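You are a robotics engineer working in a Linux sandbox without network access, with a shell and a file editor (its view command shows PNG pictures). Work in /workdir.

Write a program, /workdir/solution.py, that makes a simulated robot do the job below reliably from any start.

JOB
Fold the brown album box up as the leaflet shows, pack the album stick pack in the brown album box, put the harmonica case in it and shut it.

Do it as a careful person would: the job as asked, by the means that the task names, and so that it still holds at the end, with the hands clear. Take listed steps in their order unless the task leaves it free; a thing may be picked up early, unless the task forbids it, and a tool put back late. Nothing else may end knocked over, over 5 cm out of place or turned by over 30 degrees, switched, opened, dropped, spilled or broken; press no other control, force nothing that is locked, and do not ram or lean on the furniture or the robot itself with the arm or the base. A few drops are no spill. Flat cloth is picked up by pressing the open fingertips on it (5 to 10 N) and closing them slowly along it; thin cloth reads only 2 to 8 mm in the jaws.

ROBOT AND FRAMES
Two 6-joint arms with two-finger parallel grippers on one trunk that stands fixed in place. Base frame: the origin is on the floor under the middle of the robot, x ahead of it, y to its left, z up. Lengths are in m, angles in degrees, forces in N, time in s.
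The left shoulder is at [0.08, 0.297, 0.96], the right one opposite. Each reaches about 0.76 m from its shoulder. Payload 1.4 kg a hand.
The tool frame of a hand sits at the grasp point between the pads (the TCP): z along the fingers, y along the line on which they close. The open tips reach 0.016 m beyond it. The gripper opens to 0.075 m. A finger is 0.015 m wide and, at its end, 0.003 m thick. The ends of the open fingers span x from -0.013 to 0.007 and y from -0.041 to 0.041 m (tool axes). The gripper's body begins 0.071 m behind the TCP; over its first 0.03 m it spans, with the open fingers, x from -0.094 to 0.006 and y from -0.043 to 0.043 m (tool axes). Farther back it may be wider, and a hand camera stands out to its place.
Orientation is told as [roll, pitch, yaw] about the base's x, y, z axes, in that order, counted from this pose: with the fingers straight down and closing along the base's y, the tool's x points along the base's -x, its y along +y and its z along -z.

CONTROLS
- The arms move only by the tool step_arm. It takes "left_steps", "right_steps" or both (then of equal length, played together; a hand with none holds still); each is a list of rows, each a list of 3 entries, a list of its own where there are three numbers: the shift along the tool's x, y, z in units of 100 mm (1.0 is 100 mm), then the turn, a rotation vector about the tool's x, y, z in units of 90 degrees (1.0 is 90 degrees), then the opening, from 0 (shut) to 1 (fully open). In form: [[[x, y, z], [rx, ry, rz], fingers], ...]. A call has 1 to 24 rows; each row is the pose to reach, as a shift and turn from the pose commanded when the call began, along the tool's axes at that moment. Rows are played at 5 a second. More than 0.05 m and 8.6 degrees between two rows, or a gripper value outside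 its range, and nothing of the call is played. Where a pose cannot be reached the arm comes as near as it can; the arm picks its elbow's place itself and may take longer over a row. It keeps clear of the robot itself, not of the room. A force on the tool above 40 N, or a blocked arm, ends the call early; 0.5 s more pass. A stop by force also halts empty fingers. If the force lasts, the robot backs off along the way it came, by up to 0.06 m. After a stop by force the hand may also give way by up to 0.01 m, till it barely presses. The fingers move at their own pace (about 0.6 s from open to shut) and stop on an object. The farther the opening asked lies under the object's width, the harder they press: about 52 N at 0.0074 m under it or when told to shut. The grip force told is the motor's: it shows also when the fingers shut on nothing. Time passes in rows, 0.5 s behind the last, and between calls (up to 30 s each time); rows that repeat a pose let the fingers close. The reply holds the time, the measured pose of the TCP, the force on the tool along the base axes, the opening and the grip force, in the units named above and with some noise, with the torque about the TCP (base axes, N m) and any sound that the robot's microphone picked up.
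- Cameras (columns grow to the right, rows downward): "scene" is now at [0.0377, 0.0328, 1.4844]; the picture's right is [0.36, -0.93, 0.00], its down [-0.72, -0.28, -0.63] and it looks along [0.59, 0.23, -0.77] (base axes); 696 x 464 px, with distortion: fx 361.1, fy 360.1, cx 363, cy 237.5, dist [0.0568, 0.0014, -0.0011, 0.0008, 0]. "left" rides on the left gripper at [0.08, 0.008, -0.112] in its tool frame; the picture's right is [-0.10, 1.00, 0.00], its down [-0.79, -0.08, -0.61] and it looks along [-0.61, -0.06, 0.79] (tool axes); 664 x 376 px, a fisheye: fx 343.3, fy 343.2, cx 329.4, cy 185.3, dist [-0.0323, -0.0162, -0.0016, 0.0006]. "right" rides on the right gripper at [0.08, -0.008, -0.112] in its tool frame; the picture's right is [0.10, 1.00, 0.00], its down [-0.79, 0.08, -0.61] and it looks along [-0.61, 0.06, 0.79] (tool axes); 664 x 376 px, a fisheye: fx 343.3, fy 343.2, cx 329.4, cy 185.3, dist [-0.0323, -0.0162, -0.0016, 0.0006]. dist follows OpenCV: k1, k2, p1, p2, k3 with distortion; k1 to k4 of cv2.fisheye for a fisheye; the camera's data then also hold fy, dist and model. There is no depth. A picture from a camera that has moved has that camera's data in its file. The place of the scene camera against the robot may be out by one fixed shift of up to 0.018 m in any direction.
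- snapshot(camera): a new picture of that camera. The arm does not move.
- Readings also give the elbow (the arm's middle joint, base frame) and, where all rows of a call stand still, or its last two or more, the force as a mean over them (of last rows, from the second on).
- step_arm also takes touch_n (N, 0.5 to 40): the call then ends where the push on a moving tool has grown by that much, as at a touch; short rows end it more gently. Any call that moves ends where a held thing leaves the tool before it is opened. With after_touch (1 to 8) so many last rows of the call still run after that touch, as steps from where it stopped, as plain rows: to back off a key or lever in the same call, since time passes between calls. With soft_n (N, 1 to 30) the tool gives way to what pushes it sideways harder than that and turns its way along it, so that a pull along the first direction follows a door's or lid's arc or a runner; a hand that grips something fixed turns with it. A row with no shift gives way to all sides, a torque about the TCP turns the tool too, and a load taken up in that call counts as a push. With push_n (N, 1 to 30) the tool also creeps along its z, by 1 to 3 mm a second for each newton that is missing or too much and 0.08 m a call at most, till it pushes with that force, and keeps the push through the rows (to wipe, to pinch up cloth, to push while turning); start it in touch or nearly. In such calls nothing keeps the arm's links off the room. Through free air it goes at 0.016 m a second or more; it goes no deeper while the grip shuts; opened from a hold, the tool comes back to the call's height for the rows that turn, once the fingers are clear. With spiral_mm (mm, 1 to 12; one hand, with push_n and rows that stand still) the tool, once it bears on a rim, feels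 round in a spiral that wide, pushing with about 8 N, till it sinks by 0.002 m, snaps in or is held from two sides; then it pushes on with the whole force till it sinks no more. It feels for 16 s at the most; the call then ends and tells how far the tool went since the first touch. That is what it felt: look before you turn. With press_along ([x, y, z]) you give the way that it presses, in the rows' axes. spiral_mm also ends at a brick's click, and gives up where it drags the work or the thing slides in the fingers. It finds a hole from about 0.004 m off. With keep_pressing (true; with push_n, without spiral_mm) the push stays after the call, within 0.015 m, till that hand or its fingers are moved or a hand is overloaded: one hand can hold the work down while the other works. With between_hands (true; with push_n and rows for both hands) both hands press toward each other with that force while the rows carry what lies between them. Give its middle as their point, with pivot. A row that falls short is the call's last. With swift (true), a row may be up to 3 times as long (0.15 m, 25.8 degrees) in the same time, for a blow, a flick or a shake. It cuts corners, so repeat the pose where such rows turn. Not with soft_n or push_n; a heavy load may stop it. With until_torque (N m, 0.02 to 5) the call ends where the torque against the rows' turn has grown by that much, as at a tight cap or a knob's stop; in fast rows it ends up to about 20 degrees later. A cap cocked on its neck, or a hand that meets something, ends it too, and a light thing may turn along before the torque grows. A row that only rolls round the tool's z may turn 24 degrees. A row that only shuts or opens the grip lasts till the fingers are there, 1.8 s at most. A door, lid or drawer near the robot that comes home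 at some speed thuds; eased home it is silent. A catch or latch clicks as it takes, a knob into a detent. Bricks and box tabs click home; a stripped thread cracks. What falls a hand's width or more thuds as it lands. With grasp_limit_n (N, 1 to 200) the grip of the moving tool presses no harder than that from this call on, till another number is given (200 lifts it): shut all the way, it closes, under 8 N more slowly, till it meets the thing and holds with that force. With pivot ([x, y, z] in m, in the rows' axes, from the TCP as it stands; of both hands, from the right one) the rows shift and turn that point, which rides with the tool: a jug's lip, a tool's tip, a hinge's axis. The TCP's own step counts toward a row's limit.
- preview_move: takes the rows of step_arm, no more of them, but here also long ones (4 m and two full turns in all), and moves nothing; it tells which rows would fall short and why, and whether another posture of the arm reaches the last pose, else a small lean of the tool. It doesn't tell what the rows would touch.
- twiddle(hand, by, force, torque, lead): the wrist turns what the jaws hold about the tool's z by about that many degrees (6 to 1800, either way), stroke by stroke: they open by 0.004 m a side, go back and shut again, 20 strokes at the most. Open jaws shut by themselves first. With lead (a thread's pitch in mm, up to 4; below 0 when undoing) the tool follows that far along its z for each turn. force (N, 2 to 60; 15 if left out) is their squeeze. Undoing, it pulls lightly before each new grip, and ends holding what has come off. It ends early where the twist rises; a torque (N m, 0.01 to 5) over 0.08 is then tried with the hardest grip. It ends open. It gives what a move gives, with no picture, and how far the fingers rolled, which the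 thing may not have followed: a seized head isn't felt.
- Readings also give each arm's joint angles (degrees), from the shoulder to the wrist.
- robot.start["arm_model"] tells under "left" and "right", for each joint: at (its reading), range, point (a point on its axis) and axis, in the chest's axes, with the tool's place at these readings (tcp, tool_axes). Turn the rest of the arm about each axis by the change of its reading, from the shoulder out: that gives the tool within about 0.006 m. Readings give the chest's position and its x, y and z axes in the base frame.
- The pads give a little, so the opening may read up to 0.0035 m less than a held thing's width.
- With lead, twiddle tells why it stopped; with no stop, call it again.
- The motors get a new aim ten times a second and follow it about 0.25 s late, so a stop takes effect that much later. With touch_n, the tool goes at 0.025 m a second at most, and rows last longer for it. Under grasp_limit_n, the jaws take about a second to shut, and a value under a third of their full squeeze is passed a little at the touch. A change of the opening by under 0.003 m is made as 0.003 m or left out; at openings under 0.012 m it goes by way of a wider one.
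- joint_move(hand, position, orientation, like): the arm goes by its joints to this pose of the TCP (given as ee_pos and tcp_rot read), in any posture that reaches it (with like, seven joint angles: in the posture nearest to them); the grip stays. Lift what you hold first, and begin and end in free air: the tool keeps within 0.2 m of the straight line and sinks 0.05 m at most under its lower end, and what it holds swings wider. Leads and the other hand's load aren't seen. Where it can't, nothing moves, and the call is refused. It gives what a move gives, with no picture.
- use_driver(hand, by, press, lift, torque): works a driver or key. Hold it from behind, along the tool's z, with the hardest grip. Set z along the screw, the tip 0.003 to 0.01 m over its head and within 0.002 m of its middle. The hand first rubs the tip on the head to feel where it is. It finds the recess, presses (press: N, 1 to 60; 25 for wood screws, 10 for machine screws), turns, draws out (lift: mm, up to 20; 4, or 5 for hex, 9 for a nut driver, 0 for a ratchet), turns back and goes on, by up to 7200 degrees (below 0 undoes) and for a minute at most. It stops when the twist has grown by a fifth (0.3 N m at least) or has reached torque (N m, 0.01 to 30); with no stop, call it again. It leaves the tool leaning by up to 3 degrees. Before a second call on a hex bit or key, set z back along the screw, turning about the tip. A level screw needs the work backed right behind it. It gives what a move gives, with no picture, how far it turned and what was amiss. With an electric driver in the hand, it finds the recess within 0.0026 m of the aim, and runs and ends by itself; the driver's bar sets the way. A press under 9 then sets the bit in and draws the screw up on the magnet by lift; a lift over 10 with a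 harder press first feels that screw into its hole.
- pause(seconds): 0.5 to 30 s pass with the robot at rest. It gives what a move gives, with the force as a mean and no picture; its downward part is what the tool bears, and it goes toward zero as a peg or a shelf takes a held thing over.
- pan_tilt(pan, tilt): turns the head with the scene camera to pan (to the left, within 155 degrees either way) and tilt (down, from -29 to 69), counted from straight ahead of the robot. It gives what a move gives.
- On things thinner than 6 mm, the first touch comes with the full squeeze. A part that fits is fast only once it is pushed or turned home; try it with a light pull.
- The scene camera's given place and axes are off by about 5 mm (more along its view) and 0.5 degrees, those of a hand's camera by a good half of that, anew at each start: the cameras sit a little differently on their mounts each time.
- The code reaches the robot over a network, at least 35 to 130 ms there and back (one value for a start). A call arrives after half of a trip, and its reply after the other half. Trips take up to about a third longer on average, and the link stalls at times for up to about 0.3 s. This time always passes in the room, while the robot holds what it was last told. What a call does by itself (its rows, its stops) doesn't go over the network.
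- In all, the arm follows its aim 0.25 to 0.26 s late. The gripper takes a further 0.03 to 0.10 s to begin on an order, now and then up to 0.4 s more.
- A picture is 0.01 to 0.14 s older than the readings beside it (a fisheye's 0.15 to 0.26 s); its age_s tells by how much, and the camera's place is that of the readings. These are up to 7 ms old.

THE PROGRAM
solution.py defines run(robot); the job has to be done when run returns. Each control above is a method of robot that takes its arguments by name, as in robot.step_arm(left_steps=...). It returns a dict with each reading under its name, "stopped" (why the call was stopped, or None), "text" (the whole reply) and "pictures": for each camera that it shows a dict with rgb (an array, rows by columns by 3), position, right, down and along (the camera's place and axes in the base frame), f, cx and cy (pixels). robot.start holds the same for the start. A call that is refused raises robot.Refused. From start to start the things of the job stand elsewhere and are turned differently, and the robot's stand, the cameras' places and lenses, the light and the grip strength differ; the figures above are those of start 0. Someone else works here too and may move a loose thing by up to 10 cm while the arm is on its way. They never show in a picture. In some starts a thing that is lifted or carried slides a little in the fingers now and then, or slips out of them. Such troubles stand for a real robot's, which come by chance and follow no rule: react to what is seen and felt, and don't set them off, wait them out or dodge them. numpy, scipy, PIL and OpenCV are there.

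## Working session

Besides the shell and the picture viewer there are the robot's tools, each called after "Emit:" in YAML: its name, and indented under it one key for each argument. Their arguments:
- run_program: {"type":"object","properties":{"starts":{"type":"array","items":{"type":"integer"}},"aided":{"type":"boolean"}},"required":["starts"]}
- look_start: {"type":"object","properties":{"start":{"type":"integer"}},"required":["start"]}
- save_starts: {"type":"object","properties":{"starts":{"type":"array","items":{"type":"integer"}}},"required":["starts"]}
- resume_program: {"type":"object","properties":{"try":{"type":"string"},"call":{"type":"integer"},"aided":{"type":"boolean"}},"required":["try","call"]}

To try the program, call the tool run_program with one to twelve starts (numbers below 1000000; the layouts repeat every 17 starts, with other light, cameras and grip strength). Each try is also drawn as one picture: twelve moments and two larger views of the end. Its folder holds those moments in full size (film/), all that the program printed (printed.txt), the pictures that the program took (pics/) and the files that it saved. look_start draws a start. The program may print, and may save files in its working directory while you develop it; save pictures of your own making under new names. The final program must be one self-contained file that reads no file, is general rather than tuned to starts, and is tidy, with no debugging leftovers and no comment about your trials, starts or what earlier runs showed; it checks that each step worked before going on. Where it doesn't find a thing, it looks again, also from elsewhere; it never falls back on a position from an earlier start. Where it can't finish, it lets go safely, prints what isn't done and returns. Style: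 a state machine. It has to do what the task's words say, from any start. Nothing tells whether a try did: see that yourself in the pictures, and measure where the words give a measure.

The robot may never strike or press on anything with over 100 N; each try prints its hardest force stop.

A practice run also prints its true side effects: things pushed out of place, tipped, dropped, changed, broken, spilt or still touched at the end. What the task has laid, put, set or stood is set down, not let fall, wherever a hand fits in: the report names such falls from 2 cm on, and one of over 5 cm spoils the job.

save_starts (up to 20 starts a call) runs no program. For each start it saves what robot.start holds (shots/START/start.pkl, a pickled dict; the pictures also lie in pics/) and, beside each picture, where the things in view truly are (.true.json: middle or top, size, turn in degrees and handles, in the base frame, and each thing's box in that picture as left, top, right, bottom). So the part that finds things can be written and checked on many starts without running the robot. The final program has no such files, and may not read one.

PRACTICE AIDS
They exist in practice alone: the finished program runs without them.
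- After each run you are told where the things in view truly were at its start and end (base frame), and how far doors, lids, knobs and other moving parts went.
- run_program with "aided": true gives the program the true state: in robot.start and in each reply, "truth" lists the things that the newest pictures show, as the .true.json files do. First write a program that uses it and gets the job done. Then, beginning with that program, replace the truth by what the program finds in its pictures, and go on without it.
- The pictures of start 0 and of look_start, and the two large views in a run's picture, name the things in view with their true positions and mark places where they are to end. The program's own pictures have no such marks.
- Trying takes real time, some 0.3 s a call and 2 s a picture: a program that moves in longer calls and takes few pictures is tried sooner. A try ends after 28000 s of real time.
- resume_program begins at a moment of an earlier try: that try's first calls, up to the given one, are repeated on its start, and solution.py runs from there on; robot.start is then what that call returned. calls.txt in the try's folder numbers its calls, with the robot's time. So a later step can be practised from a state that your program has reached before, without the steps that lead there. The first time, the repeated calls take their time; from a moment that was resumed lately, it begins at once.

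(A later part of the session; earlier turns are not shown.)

```bash
cd /workdir/dev; W=600 ./last; python3 mont.py 2>&1 | tail -1; ls ../runs/054*/pics | head -3
```

```text
#### 054_start10
every row is in reach
every row is in reach
right hand would fall short: row 1, 2 (row 1: joint 6 at its end (1 is at the shoulder); short by 0.255 m and 95.0 degrees; no clear posture reaches the last pose from here; it does with the tool turned by [9.0, -12.0, 2.0] degrees about the base axes)
right hand would fall short: row 2 (row 2: the arm would meet the other arm; short by 0.017 m and 0.0 degrees; no clear posture reaches the last pose from here; it does with the tool turned by [11.0, 8.0, 5.0] degrees about the base axes)
255
IndexError: list index out of range
000_left.json
000_left.png
000_right.json
```

```bash
cd /workdir/dev; ls -la . src; wc -l src/*; cat mk.sh
```

```text
.:
total 384
drwxr-xr-x 5 agent agent   4096 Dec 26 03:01 .
drwxr-xr-x 7 agent agent   4096 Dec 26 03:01 ..
-rw-r--r-- 1 agent agent   2631 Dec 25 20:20 base0.py
-rw-r--r-- 1 agent agent   6432 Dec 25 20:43 base1.py
-rw-r--r-- 1 agent agent    984 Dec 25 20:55 cal1.py
-rw-r--r-- 1 agent agent   2711 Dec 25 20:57 cal2.py
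-rw-r--r-- 1 agent agent   2526 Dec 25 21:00 cal3.py
-rw-r--r-- 1 agent agent    564 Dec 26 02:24 ck.py
-rw-r--r-- 1 agent agent  10300 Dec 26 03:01 dbg.py
-rw-r--r-- 1 agent agent   2012 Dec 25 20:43 e1.py
-rw-r--r-- 1 agent agent   2169 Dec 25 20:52 e2.py
-rw-r--r-- 1 agent agent   4760 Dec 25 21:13 e3.py
-rw-r--r-- 1 agent agent   4833 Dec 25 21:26 e4.py
-rw-r--r-- 1 agent agent    498 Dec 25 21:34 e5.py
-rw-r--r-- 1 agent agent   2231 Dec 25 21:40 e6.py
-rw-r--r-- 1 agent agent    463 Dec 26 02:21 embed.py
-rw-r--r-- 1 agent agent  15244 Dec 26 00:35 f1.py
-rw-r--r-- 1 agent agent   9708 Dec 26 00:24 f1t.py
-rw-r--r-- 1 agent agent   2848 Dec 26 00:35 f2.py
-rw-r--r-- 1 agent agent    773 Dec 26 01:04 f3.py
-rw-r--r-- 1 agent agent   2522 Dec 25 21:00 fing.py
-rwxr-xr-x 1 agent agent    166 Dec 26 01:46 fl
-rw-r--r-- 1 agent agent   1098 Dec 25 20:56 geo.py
-rwxr-xr-x 1 agent agent    324 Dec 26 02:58 last
-rw-r--r-- 1 agent agent   1577 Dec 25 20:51 lay.py
-rwxr-xr-x 1 agent agent    110 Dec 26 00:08 lg
-rw-r--r-- 1 agent agent 114457 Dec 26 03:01 lib.py
-rw-r--r-- 1 agent agent    823 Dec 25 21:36 maps.py
-rwxr-xr-x 1 agent agent    234 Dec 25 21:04 mk.sh
-rw-r--r-- 1 agent agent   3290 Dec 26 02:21 mock.py
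-rw-r--r-- 1 agent agent    480 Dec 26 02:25 mockall.sh
-rw-r--r-- 1 agent agent   1178 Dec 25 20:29 mont.py
-rw-r--r-- 1 agent agent     24 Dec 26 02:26 o.py
drwxr-xr-x 3 agent agent   4096 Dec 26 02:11 old
-rw-r--r-- 1 agent agent   1348 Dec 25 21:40 pinch.py
-rw-r--r-- 1 agent agent    425 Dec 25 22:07 r1.py
-rw-r--r-- 1 agent agent    563 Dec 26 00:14 r2.py
-rw-r--r-- 1 agent agent   4006 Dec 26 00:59 r3.py
-rw-r--r-- 1 agent agent   1919 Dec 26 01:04 r4.py
-rw-r--r-- 1 agent agent    896 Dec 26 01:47 r5.py
drwxr-xr-x 2 agent agent   4096 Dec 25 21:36 scans
drwxr-xr-x 2 agent agent   4096 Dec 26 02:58 src
-rw-r--r-- 1 agent agent  26086 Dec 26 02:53 st.py
-rw-r--r-- 1 agent agent    730 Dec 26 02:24 t.py
-rw-r--r-- 1 agent agent   1266 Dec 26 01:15 t_col.py
-rw-r--r-- 1 agent agent   1091 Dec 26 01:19 t_item.py
-rw-r--r-- 1 agent agent   1779 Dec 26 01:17 t_scan.py
-rw-r--r-- 1 agent agent   1820 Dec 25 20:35 tools.py
-rw-r--r-- 1 agent agent   8015 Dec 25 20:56 vis.py
-rw-r--r-- 1 agent agent   1885 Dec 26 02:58 x1.py
-rw-r--r-- 1 agent agent   1337 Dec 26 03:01 x2.py
-rw-r--r-- 1 agent agent   2798 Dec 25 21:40 xp.py

src:
total 128
drwxr-xr-x 2 agent agent  4096 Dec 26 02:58 .
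drwxr-xr-x 5 agent agent  4096 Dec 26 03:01 ..
-rw-r--r-- 1 agent agent  6630 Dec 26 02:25 10_geom.py
-rw-r--r-- 1 agent agent  7695 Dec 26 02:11 20_card.py
-rw-r--r-- 1 agent agent 14630 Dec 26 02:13 30_est.py
-rw-r--r-- 1 agent agent 10283 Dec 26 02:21 35_find.py
-rw-r--r-- 1 agent agent  9498 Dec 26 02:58 40_arm.py
-rw-r--r-- 1 agent agent 12444 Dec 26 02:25 50_strokes.py
-rw-r--r-- 1 agent agent 11358 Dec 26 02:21 55_strokes.py
-rw-r--r-- 1 agent agent  7190 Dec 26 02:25 60_plan.py
-rw-r--r-- 1 agent agent  7627 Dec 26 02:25 65_bench.py
-rw-r--r-- 1 agent agent 16802 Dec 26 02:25 70_job.py
   170 src/10_geom.py
   147 src/20_card.py
   286 src/30_est.py
   194 src/35_find.py
   197 src/40_arm.py
   245 src/50_strokes.py
   240 src/55_strokes.py
   137 src/60_plan.py
   150 src/65_bench.py
   330 src/70_job.py
  2096 total
#!/bin/bash
# mk.sh [extra files]: library + dbg + extras -> solution.py and dev/lib.py
cd /workdir/dev; cat src/[1-7]*.py dbg.py > lib.py; cat lib.py "$@" > ../solution.py; python3 -m py_compile ../solution.py; rm -rf ../__pycache__
```

```bash
cd /workdir/dev; cat src/10_geom.py src/20_card.py src/40_arm.py
```

```text
import re
from functools import cached_property
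from itertools import product

import cv2
import numpy as np
from scipy import ndimage
from scipy.optimize import least_squares
from scipy.sparse import csr_matrix
from scipy.sparse.csgraph import dijkstra
from scipy.spatial import cKDTree
from scipy.spatial.distance import cdist

# Lengths in the base frame are metres, those on the card are millimetres, angles are degrees.
TABLE = 0.74
EX, EY, EZ = np.eye(3)
RAD = np.pi / 180


# ---------------------------------------------------------------- rotations and cameras

def unit(v):
    v = np.asarray(v, float)
    return v / (np.linalg.norm(v, axis=-1, keepdims=True) + 1e-12)


def rot(vector):
    """Rotation matrix of a rotation vector in degrees."""
    return cv2.Rodrigues(np.asarray(vector, float) * RAD)[0]


def rotvec(R):
    """Rotation vector, in degrees, of a rotation matrix."""
    v = np.array([R[2, 1] - R[1, 2], R[0, 2] - R[2, 0], R[1, 0] - R[0, 1]]) / 2
    sine, cosine = np.linalg.norm(v), (np.trace(R) - 1) / 2
    if cosine < -0.99:
        return cv2.Rodrigues(R)[0].ravel() / RAD
    return v * (np.arctan2(sine, cosine) / (sine + 1e-12) / RAD)


def sin(a):
    return np.sin(a * RAD)


def cos(a):
    return np.cos(a * RAD)


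def polar(r, a):
    return r * np.array([cos(a), sin(a)])


def bearing(v):
    return np.arctan2(v[1], v[0]) / RAD


def wrap(a, period=360):
    return (a + period / 2) % period - period / 2


DOWN = np.diag([-1.0, 1.0, -1.0])


def from_rpy(rpy):
    return rot(EZ * rpy[2]) @ rot(EY * rpy[1]) @ rot(EX * rpy[0]) @ DOWN


def facing(heading, lean=0, roll=0):
    """Tool axes with the fingers down, leaning forward by this much, and rolled about them."""
    return rot(EZ * heading) @ rot(-EY * lean) @ rot(EZ * roll) @ DOWN


class Camera:
    """A lens at a place; the rows of `axes` are the picture's right, down and along."""

    def __init__(self, picture, place, axes, lens=(0, 0, 0)):
        self.place, self.axes = place, axes
        self.size = picture["rgb"].shape[1::-1]
        self.focal = np.array([picture["f"], picture["fy"]]) * (1 + lens[0] / 100)
        self.middle = np.array([picture["cx"] + lens[1], picture["cy"] + lens[2]])
        self.dist = np.array(picture["dist"], float)
        self.fisheye = picture["model"] == "fisheye"

    def project(self, points):
        q = (points - self.place) @ self.axes.T
        d = self.dist
        if self.fisheye:
            r = np.hypot(q[..., 0], q[..., 1]) + 1e-12
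            t = np.arctan2(r, q[..., 2])
            s = np.minimum(t * t, 2.5)
            flat = q[..., :2] * (t * (1 + s * (d[0] + s * (d[1] + s * (d[2] + s * d[3])))) / r)[..., None]
        else:
            depth = np.maximum(q[..., 2], 1e-3)
            x, y = np.clip(q[..., 0] / depth, -3, 3), np.clip(q[..., 1] / depth, -3, 3)
            s = x * x + y * y
            k = 1 + s * (d[0] + s * (d[1] + s * d[4]))
            flat = np.stack([x * k + 2 * d[2] * x * y + d[3] * (s + 2 * x * x),
                             y * k + d[2] * (s + 2 * y * y) + 2 * d[3] * x * y], -1)
        return flat * self.focal + self.middle

    def rays(self, pixels):
        flat = ((pixels - self.middle) / self.focal).reshape(-1, 1, 2)
        flat = (cv2.fisheye if self.fisheye else cv2).undistortPoints(flat, np.eye(3), self.dist)[:, 0]
        return np.c_[flat, np.ones(len(flat))] @ self.axes

    def inside(self, pixels, border=4):
        return ((pixels > border) & (pixels < np.array(self.size) - 1 - border)).all(-1)


def sample(image, pixels):
    return ndimage.map_coordinates(image, [pixels[..., 1], pixels[..., 0]], order=1, mode="nearest")


# ---------------------------------------------------------------- the arms' geometry

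ROOT = {"left": np.array([0.06, 0.3, 0.96]), "right": np.array([0.06, -0.3, 0.96])}
UPPER, FORE, FORE_BEND = 0.264, np.hypot(0.245, 0.06), np.arctan2(0.06, 0.245) / RAD
JOINT_LOW = np.array([-148, -88, 2, -88, 2, -118.0])
JOINT_HIGH = np.array([148, 118, 175, 88, 178, 118.0])
STIFFNESS = np.array([80, 80, 80, 10, 10, 10.0]) * RAD      # N m a degree
TIP_Z, TIP_THICK, FULL_OPEN = 0.016, 0.003, 0.075
TIP = np.array([0, 0, TIP_Z])
ROLL_TO_TOOL = np.array([[0, 0, 1], [0, 1, 0], [-1, 0, 0.0]])


def forward(hand, q):
    """Place and axes of the tool, and a point on and the direction of each joint's axis."""
    points, axes = np.empty((6, 3)), np.empty((6, 3))
    p, R = ROOT[hand], np.eye(3)
    links = ((0, 0, 0), (0.02, 0, 0), (0, 0, UPPER), (0.245, 0, 0.06), (0.074, 0, 0), (0, 0, 0))
    turns = ((EZ, q[0]), (EY, q[1]), (EY, q[2] - 90), (EY, q[3]), (-EZ, q[4] - 90), (EX, q[5]))
    for i, (link, (axis, angle)) in enumerate(zip(links, turns)):
        p = p + R @ link
        R = R @ rot(axis * angle)
        points[i], axes[i] = p, R @ axis
    return p + R @ (0.1663, 0, -0.044), R @ ROLL_TO_TOOL, points, axes


def inverse(hand, p, R):
    """Joint angles for one or many tool poses, and by how many mm the arm is short of being stretched out."""
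    wrist = p - 0.1663 * R[..., 2] - 0.044 * R[..., 0] - ROOT[hand]
    q1 = np.arctan2(wrist[..., 1], wrist[..., 0])
    c, s = np.cos(q1), np.sin(q1)
    ahead = [R[..., 0, k] * c + R[..., 1, k] * s for k in range(3)]
    dip = np.arctan2(-R[..., 2, 2], ahead[2])
    u = wrist[..., 0] * c + wrist[..., 1] * s - 0.074 * np.cos(dip) - 0.02
    w = wrist[..., 2] + 0.074 * np.sin(dip)
    span = np.hypot(u, w)
    bend = np.arccos(np.clip((span ** 2 - UPPER ** 2 - FORE ** 2) / (2 * UPPER * FORE), -1, 1))
    q2 = (np.arctan2(u, w) - np.arctan2(FORE * np.sin(bend), UPPER + FORE * np.cos(bend))) / RAD
    q3 = bend / RAD + FORE_BEND
    q5 = np.arccos(np.clip(R[..., 1, 2] * c - R[..., 0, 2] * s, -1, 1))
    x, y = (np.sin(dip) * ahead[k] + np.cos(dip) * R[..., 2, k] for k in range(2))
    q = np.stack([q1 / RAD, q2, q3, dip / RAD - (q2 + q3 - 90), q5 / RAD, np.arctan2(y, -x) / RAD], -1)
    return q, (UPPER + FORE - span) * 1000


def joint_room(hand, p, R):
    """How far poses are from the arm's limits (degrees or mm, whichever is less)."""
    q, slack = inverse(hand, p, R)
    return np.minimum(np.minimum(q - JOINT_LOW, JOINT_HIGH - q).min(-1), slack)


def gravity_torque(hand, q):
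    p, R, points, axes = forward(hand, q)
    middles = np.array([(points[1] + points[2]) / 2, (points[2] + points[3]) / 2, points[4],
                        points[5] + axes[5] * 0.04, p + R @ (-0.04, 0, -0.1)])
    masses = np.triu(np.tile([1.2, 1.0, 0.45, 0.4, 0.7], (6, 1)), -1)
    arms = masses @ middles - masses.sum(1)[:, None] * points
    return 9.81 * (arms[:, 0] * axes[:, 1] - arms[:, 1] * axes[:, 0])


# ---------------------------------------------------------------- the card

THICK = 3.0
HALF_X, HALF_Y, WALL = 96.6, 81.7, 49.0
SIDES = (("L", -1), ("R", 1))


def cut_pattern():
    """Each panel's parent, a point of its crease, its way out from there and its outline, flat, in mm."""
    def band(x0, y0, x1, y1):
        return [(-x0, y0), (x0, y0), (x1, y1), (-x1, y1)]

    panels = {
        "base": (None, None, None, band(HALF_X, -HALF_Y, HALF_X, HALF_Y)),
        "front": ("base", (0, -HALF_Y), (0, -1), band(98, -HALF_Y, 98, -132)),
        "top": ("front", (0, -130.6), (0, -1), band(95, -130.6, 95, -137.1)),
        "inner": ("top", (0, -137.1), (0, -1), band(93.9, -137.1, 91.5, -186.1)),
        "back": ("base", (0, HALF_Y), (0, 1), band(HALF_X, HALF_Y, HALF_X, 131.8)),
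        "lid": ("back", (0, 130.6), (0, 1), band(93.8, 130.6, 93.8, 285)),
        "flap": ("lid", (0, 283.7), (0, 1), band(88.7, 283.7, 76.5, 327)),
    }
    halves = {
        "tab": ("inner", (0, -186.1), (0, -1), [(37, -186.1), (72, -186.1), (72, -189), (37, -189)]),
        "side": ("base", (HALF_X, 0), (1, 0), [(HALF_X, -78.3), (145.8, -78.3), (145.8, 78.3), (HALF_X, 78.3)]),
        "front ear": ("side", (121, -78.3), (0, -1),
                      [(99, -78.3), (144.2, -78.3), (144.2, -118.5), (134, -139.2), (99, -139.2)]),
        "back ear": ("side", (121, 78.3), (0, 1), [(99, 78.3), (144.2, 78.3), (144.2, 115), (134.4, 135), (99, 135)]),
        "wing": ("lid", (92, 207), (1, 0), [(92, 136.3), (102, 139.4), (111.6, 146.3), (122.8, 160.6),
                                            (134.2, 182), (134.2, 262), (92, 278.9)]),
    }
    for tag, s in SIDES:
        for name, (parent, crease, out, outline) in halves.items():
            panels[f"{name} {tag}"] = (f"side {tag}" if parent == "side" else parent, (s * crease[0], crease[1]),
                                       (s * out[0], out[1]), [(s * x, y) for x, y in outline])
    return panels


PANELS = cut_pattern()
NAMES = list(PANELS)
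CREASES = [name for name in NAMES[1:] if not name.startswith("tab")]


class Card:
    """The blank as hinged slabs, with sample points along their edges."""

    def __init__(self, step=4.0):
        self.planes, rows = [], []
        for i, name in enumerate(NAMES):
            outline = np.array(PANELS[name][3], float)
            planes = [(0, 0, 1, THICK), (0, 0, -1, 0)]
            for a, b in zip(outline, np.roll(outline, -1, 0)):
                t = unit(b - a)
                m = np.array([t[1], -t[0]])
                m *= np.sign(m @ (a - outline.mean(0)))
                planes.append((*m, 0, m @ a))
                count = max(1, int(np.linalg.norm(b - a) / step))
                for k in range(count):
                    p = a + (b - a) * (k + 0.5) / count
                    rows += [(i, *p, z, *t, 0, *m, 0, 0, 0, up) for z, up in ((0, -1), (THICK / 2, 0), (THICK, 1))]
            self.planes.append(np.array(planes, float))
        rows = np.array(rows)
        self.panel = rows[:, 0].astype(int)
        self.point, self.tangent, self.outward, self.normal = np.split(rows[:, 1:], 4, axis=1)
        self.point = self.point / 1000
        self.arris = self.normal[:, 2] != 0
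        beyond = self.point + self.outward * 0.0005
        joined = [(beyond * 1000 @ planes[:, :3].T < planes[:, 3]).all(1) for planes in self.planes]
        self.cut = ~self.arris & ~np.any(joined, axis=0)

    @staticmethod
    def frames(pose, angles):
        """Rotation and offset of each panel, from the flat pattern into the base frame."""
        placed = {"base": (rot(EZ * pose[2]), np.array([pose[0] / 1000, pose[1] / 1000, TABLE]))}
        for name in NAMES[1:]:
            parent, crease, out, _ = PANELS[name]
            R, o = placed[parent]
            turn = rot(np.array([out[1], -out[0], 0]) * angles.get(name, 0.0))
            h = np.array([*crease, THICK / 2]) / 1000
            placed[name] = (R @ turn, o + R @ (h - turn @ h))
        return np.array([placed[n][0] for n in NAMES]), np.array([placed[n][1] for n in NAMES])

    @staticmethod
    def slabs(frames):
        """The corners of each panel."""
        return [np.array([(*p, z) for p in PANELS[name][3] for z in (0, THICK)]) / 1000 @ R.T + offset
                for name, R, offset in zip(NAMES, *frames)]

    def points(self, frames, which):
        i = self.panel[which]
        return np.einsum("nij,nj->ni", frames[0][i], self.point[which]) + frames[1][i]

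    def cast(self, frames, origin, rays):
        """The panel that each ray meets first (-1 for none) and how far away."""
        nearest, who = np.full(len(rays), 9.0), np.full(len(rays), -1)
        for i, planes in enumerate(self.planes):
            slope = rays @ frames[0][i] @ planes[:, :3].T
            gap = planes[:, 3] / 1000 - planes[:, :3] @ ((origin - frames[1][i]) @ frames[0][i])
            t = gap / np.where(abs(slope) < 1e-9, 1e-9, slope)
            enter, leave = np.where(slope < 0, t, -9).max(1), np.where(slope >= 0, t, 9).min(1)
            hit = (enter < leave) & (enter > 0) & (enter < nearest)
            nearest[hit], who[hit] = enter[hit], i
        return who, nearest

    def contours(self, frames, camera):
        """Samples of the outline against the background: their numbers, pixels and outward normals."""
        which = np.flatnonzero(self.arris)
        R, world = frames[0][self.panel[which]], self.points(frames, which)
        t, m, n = (np.einsum("nij,nj->ni", R, v[which]) for v in (self.tangent, self.outward, self.normal))
        view, pixels = world - camera.place, camera.project(world)
        keep = (((view * m).sum(1) < 0) != ((view * n).sum(1) < 0)) & camera.inside(pixels)
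        keep &= view @ camera.axes[2] > 0.03
        which, world, view, pixels, t, away = (a[keep] for a in (which, world, view, pixels, t, m + n))
        out = unit(np.cross(t, view))
        out *= np.sign((out * away).sum(1))[:, None]
        far = np.linalg.norm(view, axis=1)
        probes = np.vstack([view - out * 0.0004, view + out * 0.0012, view + out * far[:, None] * 0.012])
        who, depth = (a.reshape(3, -1) for a in self.cast(frames, camera.place, unit(probes)))
        normals = unit((camera.project(world + t * 0.001) - pixels)[:, ::-1] * (1, -1))
        normals *= np.sign((normals * (camera.project(world + out * 0.001) - pixels)).sum(1))[:, None]
        keep = (who[0] == self.panel[which]) & (abs(depth[0] - far) < 0.012) & (who[1:] < 0).all(0)
        return which[keep], pixels[keep], normals[keep]

    def rims(self, frames, camera, panels=None):
        """Samples of the cut faces that show their flutes: numbers, pixels and normals."""
        which = np.flatnonzero(self.cut if panels is None else self.cut & np.isin(self.panel, panels))
        R, world = frames[0][self.panel[which]], self.points(frames, which)
        t, m = (np.einsum("nij,nj->ni", R, v[which]) for v in (self.tangent, self.outward))
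        view, pixels = world - camera.place, camera.project(world)
        far = np.linalg.norm(view, axis=1)
        keep = (-(view * m).sum(1) / far ** 2 * camera.focal[0] * THICK / 1000 > 2) & camera.inside(pixels)
        keep &= (view @ camera.axes[2] > 0.03) & (self.cast(frames, camera.place, unit(view))[1] > far - 0.002)
        normals = unit((camera.project(world + t * 0.001) - pixels)[:, ::-1] * (1, -1))
        return which[keep], pixels[keep], normals[keep]


def carried_by(crease):
    """The numbers of the panels that turn with a crease."""
    panels = [crease]
    for name in NAMES:
        if PANELS[name][0] in panels:
            panels.append(name)
    return [NAMES.index(name) for name in panels]


CARD = Card()


# ---------------------------------------------------------------- moving the arms

class Pose:
    """A point of the tool at a place, with the tool's axes, its opening and the push that it is to give."""

    def __init__(self, at, R, width, point=TIP, push=(0, 0, 0), twist=(0, 0, 0), aim=None):
        self.at, self.R, self.width, self.point = np.asarray(at, float), R, width, np.asarray(point, float)
        self.push, self.twist = np.asarray(push, float), np.asarray(twist, float)
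        self.aim = width if aim is None else aim        # the opening that is asked for

    @property
    def tcp(self):
        return self.at - self.R @ self.point

    def but(self, **changes):
        fields = dict(vars(self), aim=None) if "width" in changes else vars(self)
        return Pose(**{**fields, **changes})

    def towards(self, other, k):
        mixed = {name: value + (getattr(other, name) - value) * k for name, value in vars(self).items()}
        return Pose(**{**mixed, "R": self.R @ rot(rotvec(self.R.T @ other.R) * k)})


def row_count(a, b):
    """The number of rows that the step from one command to another takes."""
    return int(max(np.linalg.norm(b[0] - a[0]) / 0.047, np.linalg.norm(rotvec(a[1].T @ b[1])) / 8.3)) + 1


def joint_rows(hand, a, b):
    """The number of rows for an even move between two sets of joint angles."""
    poses = [forward(hand, q) for q in np.linspace(a, b, 7)]
    return int(6 * max(max(np.linalg.norm(v[0] - u[0]) / 0.043, np.linalg.norm(rotvec(u[1].T @ v[1])) / 7.8)
                       for u, v in zip(poses, poses[1:]))) + 1


def between(a, b, count):
    turn = rotvec(a[1].T @ b[1])
    return [(a[0] + (b[0] - a[0]) * k, a[1] @ rot(turn * k), b[2]) for k in np.arange(1, count + 1) / count]


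class Arm:
    """Turns true poses into commands that allow for the soft joints and their friction."""

    def __init__(self, hand, rig):
        self.hand, self.rig = hand, rig
        self.stiction = np.array([0.15, 0.3, 0.35, 0.45, 0.45, 0.3])
        self.command = self.read()
        self.opening = min(FULL_OPEN, self.width)
        self.drift, self.load = np.zeros(6), np.zeros(6)      # which way each joint last moved, and its load
        self.goal, self.lead = None, np.zeros(3)              # the last pose asked for, and how far beyond it aims

    def read(self):
        return np.array(self.rig.reply[self.hand + "_ee_pos"]), from_rpy(self.rig.reply[self.hand + "_tcp_rot"])

    @property
    def q(self):
        return inverse(self.hand, *self.read())[0]

    @property
    def width(self):
        return self.rig.reply[self.hand + "_gripper_width"]

    def friction(self, q, load=0):
        return self.stiction + 0.07 * abs(gravity_torque(self.hand, q) + load) / STIFFNESS

    def strain(self):
        return inverse(self.hand, *self.command)[0] - self.q

    def state(self):
        q = self.q
        lag = np.clip((self.strain() + self.load / STIFFNESS) / self.friction(q, self.load), -1, 1)
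        return q, lag, self.load, self.width

    def tool(self):
        return self.rig.belief.true_tool(self.hand, *self.state()[:3])

    def here(self, point=TIP):
        p, R = self.tool()
        return Pose(p + R @ point, R, self.width, point, aim=self.opening)

    def felt(self, point=TIP):
        """The push that the tool gives at this point, from how far the joints trail their commands."""
        q = self.q
        p, R, points, axes = forward(self.hand, q)
        friction = self.friction(q, self.load)
        lever = np.cross(axes, p + R @ point - points) / (STIFFNESS * friction)[:, None]
        return np.linalg.lstsq(lever, self.strain() / friction - self.drift, rcond=None)[0]

    def motor_angles(self, pose):
        """The readings at which the tool truly has this pose, and the load on the joints there."""
        belief = self.rig.belief
        q = belief.link_angles(self.hand, pose.tcp, pose.R)[0]
        p, R, points, axes = forward(self.hand, q)
        load = -(np.cross(axes, p + R @ pose.point - points) @ pose.push + axes @ pose.twist)
        return q - belief.link_error(self.hand, q, 0, load), load

    def plan(self, way, speed, spin):
        """Commands, five a second, along straight lines from the last goal through the poses of `way`."""
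        last = self.goal or self.here(way[0].point)
        before, rows = self.motor_angles(last)[0], []
        for goal in way:
            goal = goal.but(at=goal.at + self.lead)
            count = max(np.linalg.norm(goal.at - last.at) / speed, np.linalg.norm(rotvec(last.R.T @ goal.R)) / spin,
                        np.linalg.norm(goal.push - last.push) / 14, 0.01)
            count = int(np.ceil(count * 5))
            for k in range(1, count + 1):
                pose = last.towards(goal, k / count)
                q, self.load = self.motor_angles(pose)
                self.drift = np.clip(self.drift + (q - before) / 0.1, -1, 1)
                give = self.drift * (self.friction(q, self.load) + Belief.PLAY) - self.load / STIFFNESS
                row = (*forward(self.hand, q + give)[:2], pose.aim)
                rows += between(rows[-1], row, row_count(rows[-1], row)) if rows else [row]
                before = q
            last = goal
        self.goal = last
        return rows

    def glide(self, *way, **options):
        return self.rig.move({self: way}, **options)

    def swing(self, path, width):
        """Moves the links through these angles, in free air, and learns how much the joints stick."""
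        rows, before = [], path[0]
        for goal in path[1:]:
            for q in np.linspace(before, goal, joint_rows(self.hand, before, goal) + 1)[1:]:
                self.drift = np.clip(self.drift + (q - before) / 0.1, -1, 1)
                motors = q - self.rig.belief.link_error(self.hand, q, 0, 0)
                row = (*forward(self.hand, motors + self.drift * (self.friction(q) + Belief.PLAY))[:2], width)
                rows += between(rows[-1], row, row_count(rows[-1], row)) if rows else [row]
                before = q
        self.goal, self.lead, self.load = None, np.zeros(3), np.zeros(6)
        if not self.rig.play({self: rows + rows[-1:]}):
            return False
        excess = np.clip(self.strain() * self.drift - self.friction(self.q), -0.3, 0.3)
        self.stiction = np.maximum(self.stiction + 0.15 * excess * (abs(path[-1] - path[-2]) > 3), 0.05)
        return True


class Rig:
    """The robot with its latest readings."""

    def __init__(self, robot):
        self.robot, self.reply, self.clicks = robot, robot.start, 0
        self.belief = Belief(robot.start)
        self.arms = {hand: Arm(hand, self) for hand in ROOT}

    def call(self, control, **arguments):
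        self.reply = {**self.reply, **getattr(self.robot, control)(**arguments)}
        self.clicks += "".join(re.findall("heard:.*", self.reply["text"])).count("click")
        return self.reply

    def play(self, plans, **options):
        """Sends planned commands; tells whether all of them were played."""
        length = max(len(rows) for rows in plans.values())
        plans = {arm: (rows + rows[-1:] * length)[:length] for arm, rows in plans.items()}
        for _ in range(length // 24 + 12):
            lead = max(row_count(arm.command, rows[0]) for arm, rows in plans.items())
            plans = {arm: between(arm.command, rows[0], lead) + rows[1:] for arm, rows in plans.items()}
            steps = {}
            for arm, rows in plans.items():
                p0, R0 = arm.command
                steps[arm.hand + "_steps"] = [[((p - p0) @ R0 * 10).tolist(), (rotvec(R0.T @ R) / 90).tolist(),
                                               float(np.clip(aim / FULL_OPEN, 0, 1))] for p, R, aim in rows[:24]]
            reply = self.call("step_arm", **steps, **options)
            stop = reply["stopped"] or ""
            cut_short = stop or "out of reach" in reply["text"]
            for arm, rows in plans.items():
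                arm.command, arm.opening = (arm.read() if cut_short else rows[:24][-1][:2]), rows[:24][-1][2]
            if cut_short and "held thing" not in stop:
                for arm in plans:
                    arm.goal, arm.load = None, np.zeros(6)
                return False
            done = int(re.search(r"row (\d+)", stop).group(1)) - 1 if stop else 24
            plans = {arm: rows[done:] for arm, rows in plans.items() if rows[done:]}
            if not plans:
                return True
        return False

    def move(self, ways, speed=0.08, spin=35, dwell=0, **options):
        """Moves one or both hands through their poses."""
        plans = {arm: arm.plan(way, speed, spin) for arm, way in ways.items()}
        return self.play({arm: rows + rows[-1:] * dwell for arm, rows in plans.items()}, **options)

    def follow(self, goals, limit=0.025, **options):
        """Moves each hand to its pose, and aims the farther from then on, the more it trails."""
        self.move({arm: [goal] for arm, goal in goals.items()}, **{"speed": 0.05, **options})
        for arm, goal in goals.items():
            short = goal.at - arm.here(goal.point).at
            arm.lead = np.clip(arm.lead + 0.7 * unit(short) * max(np.linalg.norm(short) - 0.001, 0), -limit, limit)

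    def view(self, name):
        picture = self.call("snapshot", camera=name)["pictures"][name]
        view = View(name, picture, {hand: arm.state() for hand, arm in self.arms.items()})
        self.belief.admit(view)
        return view
```

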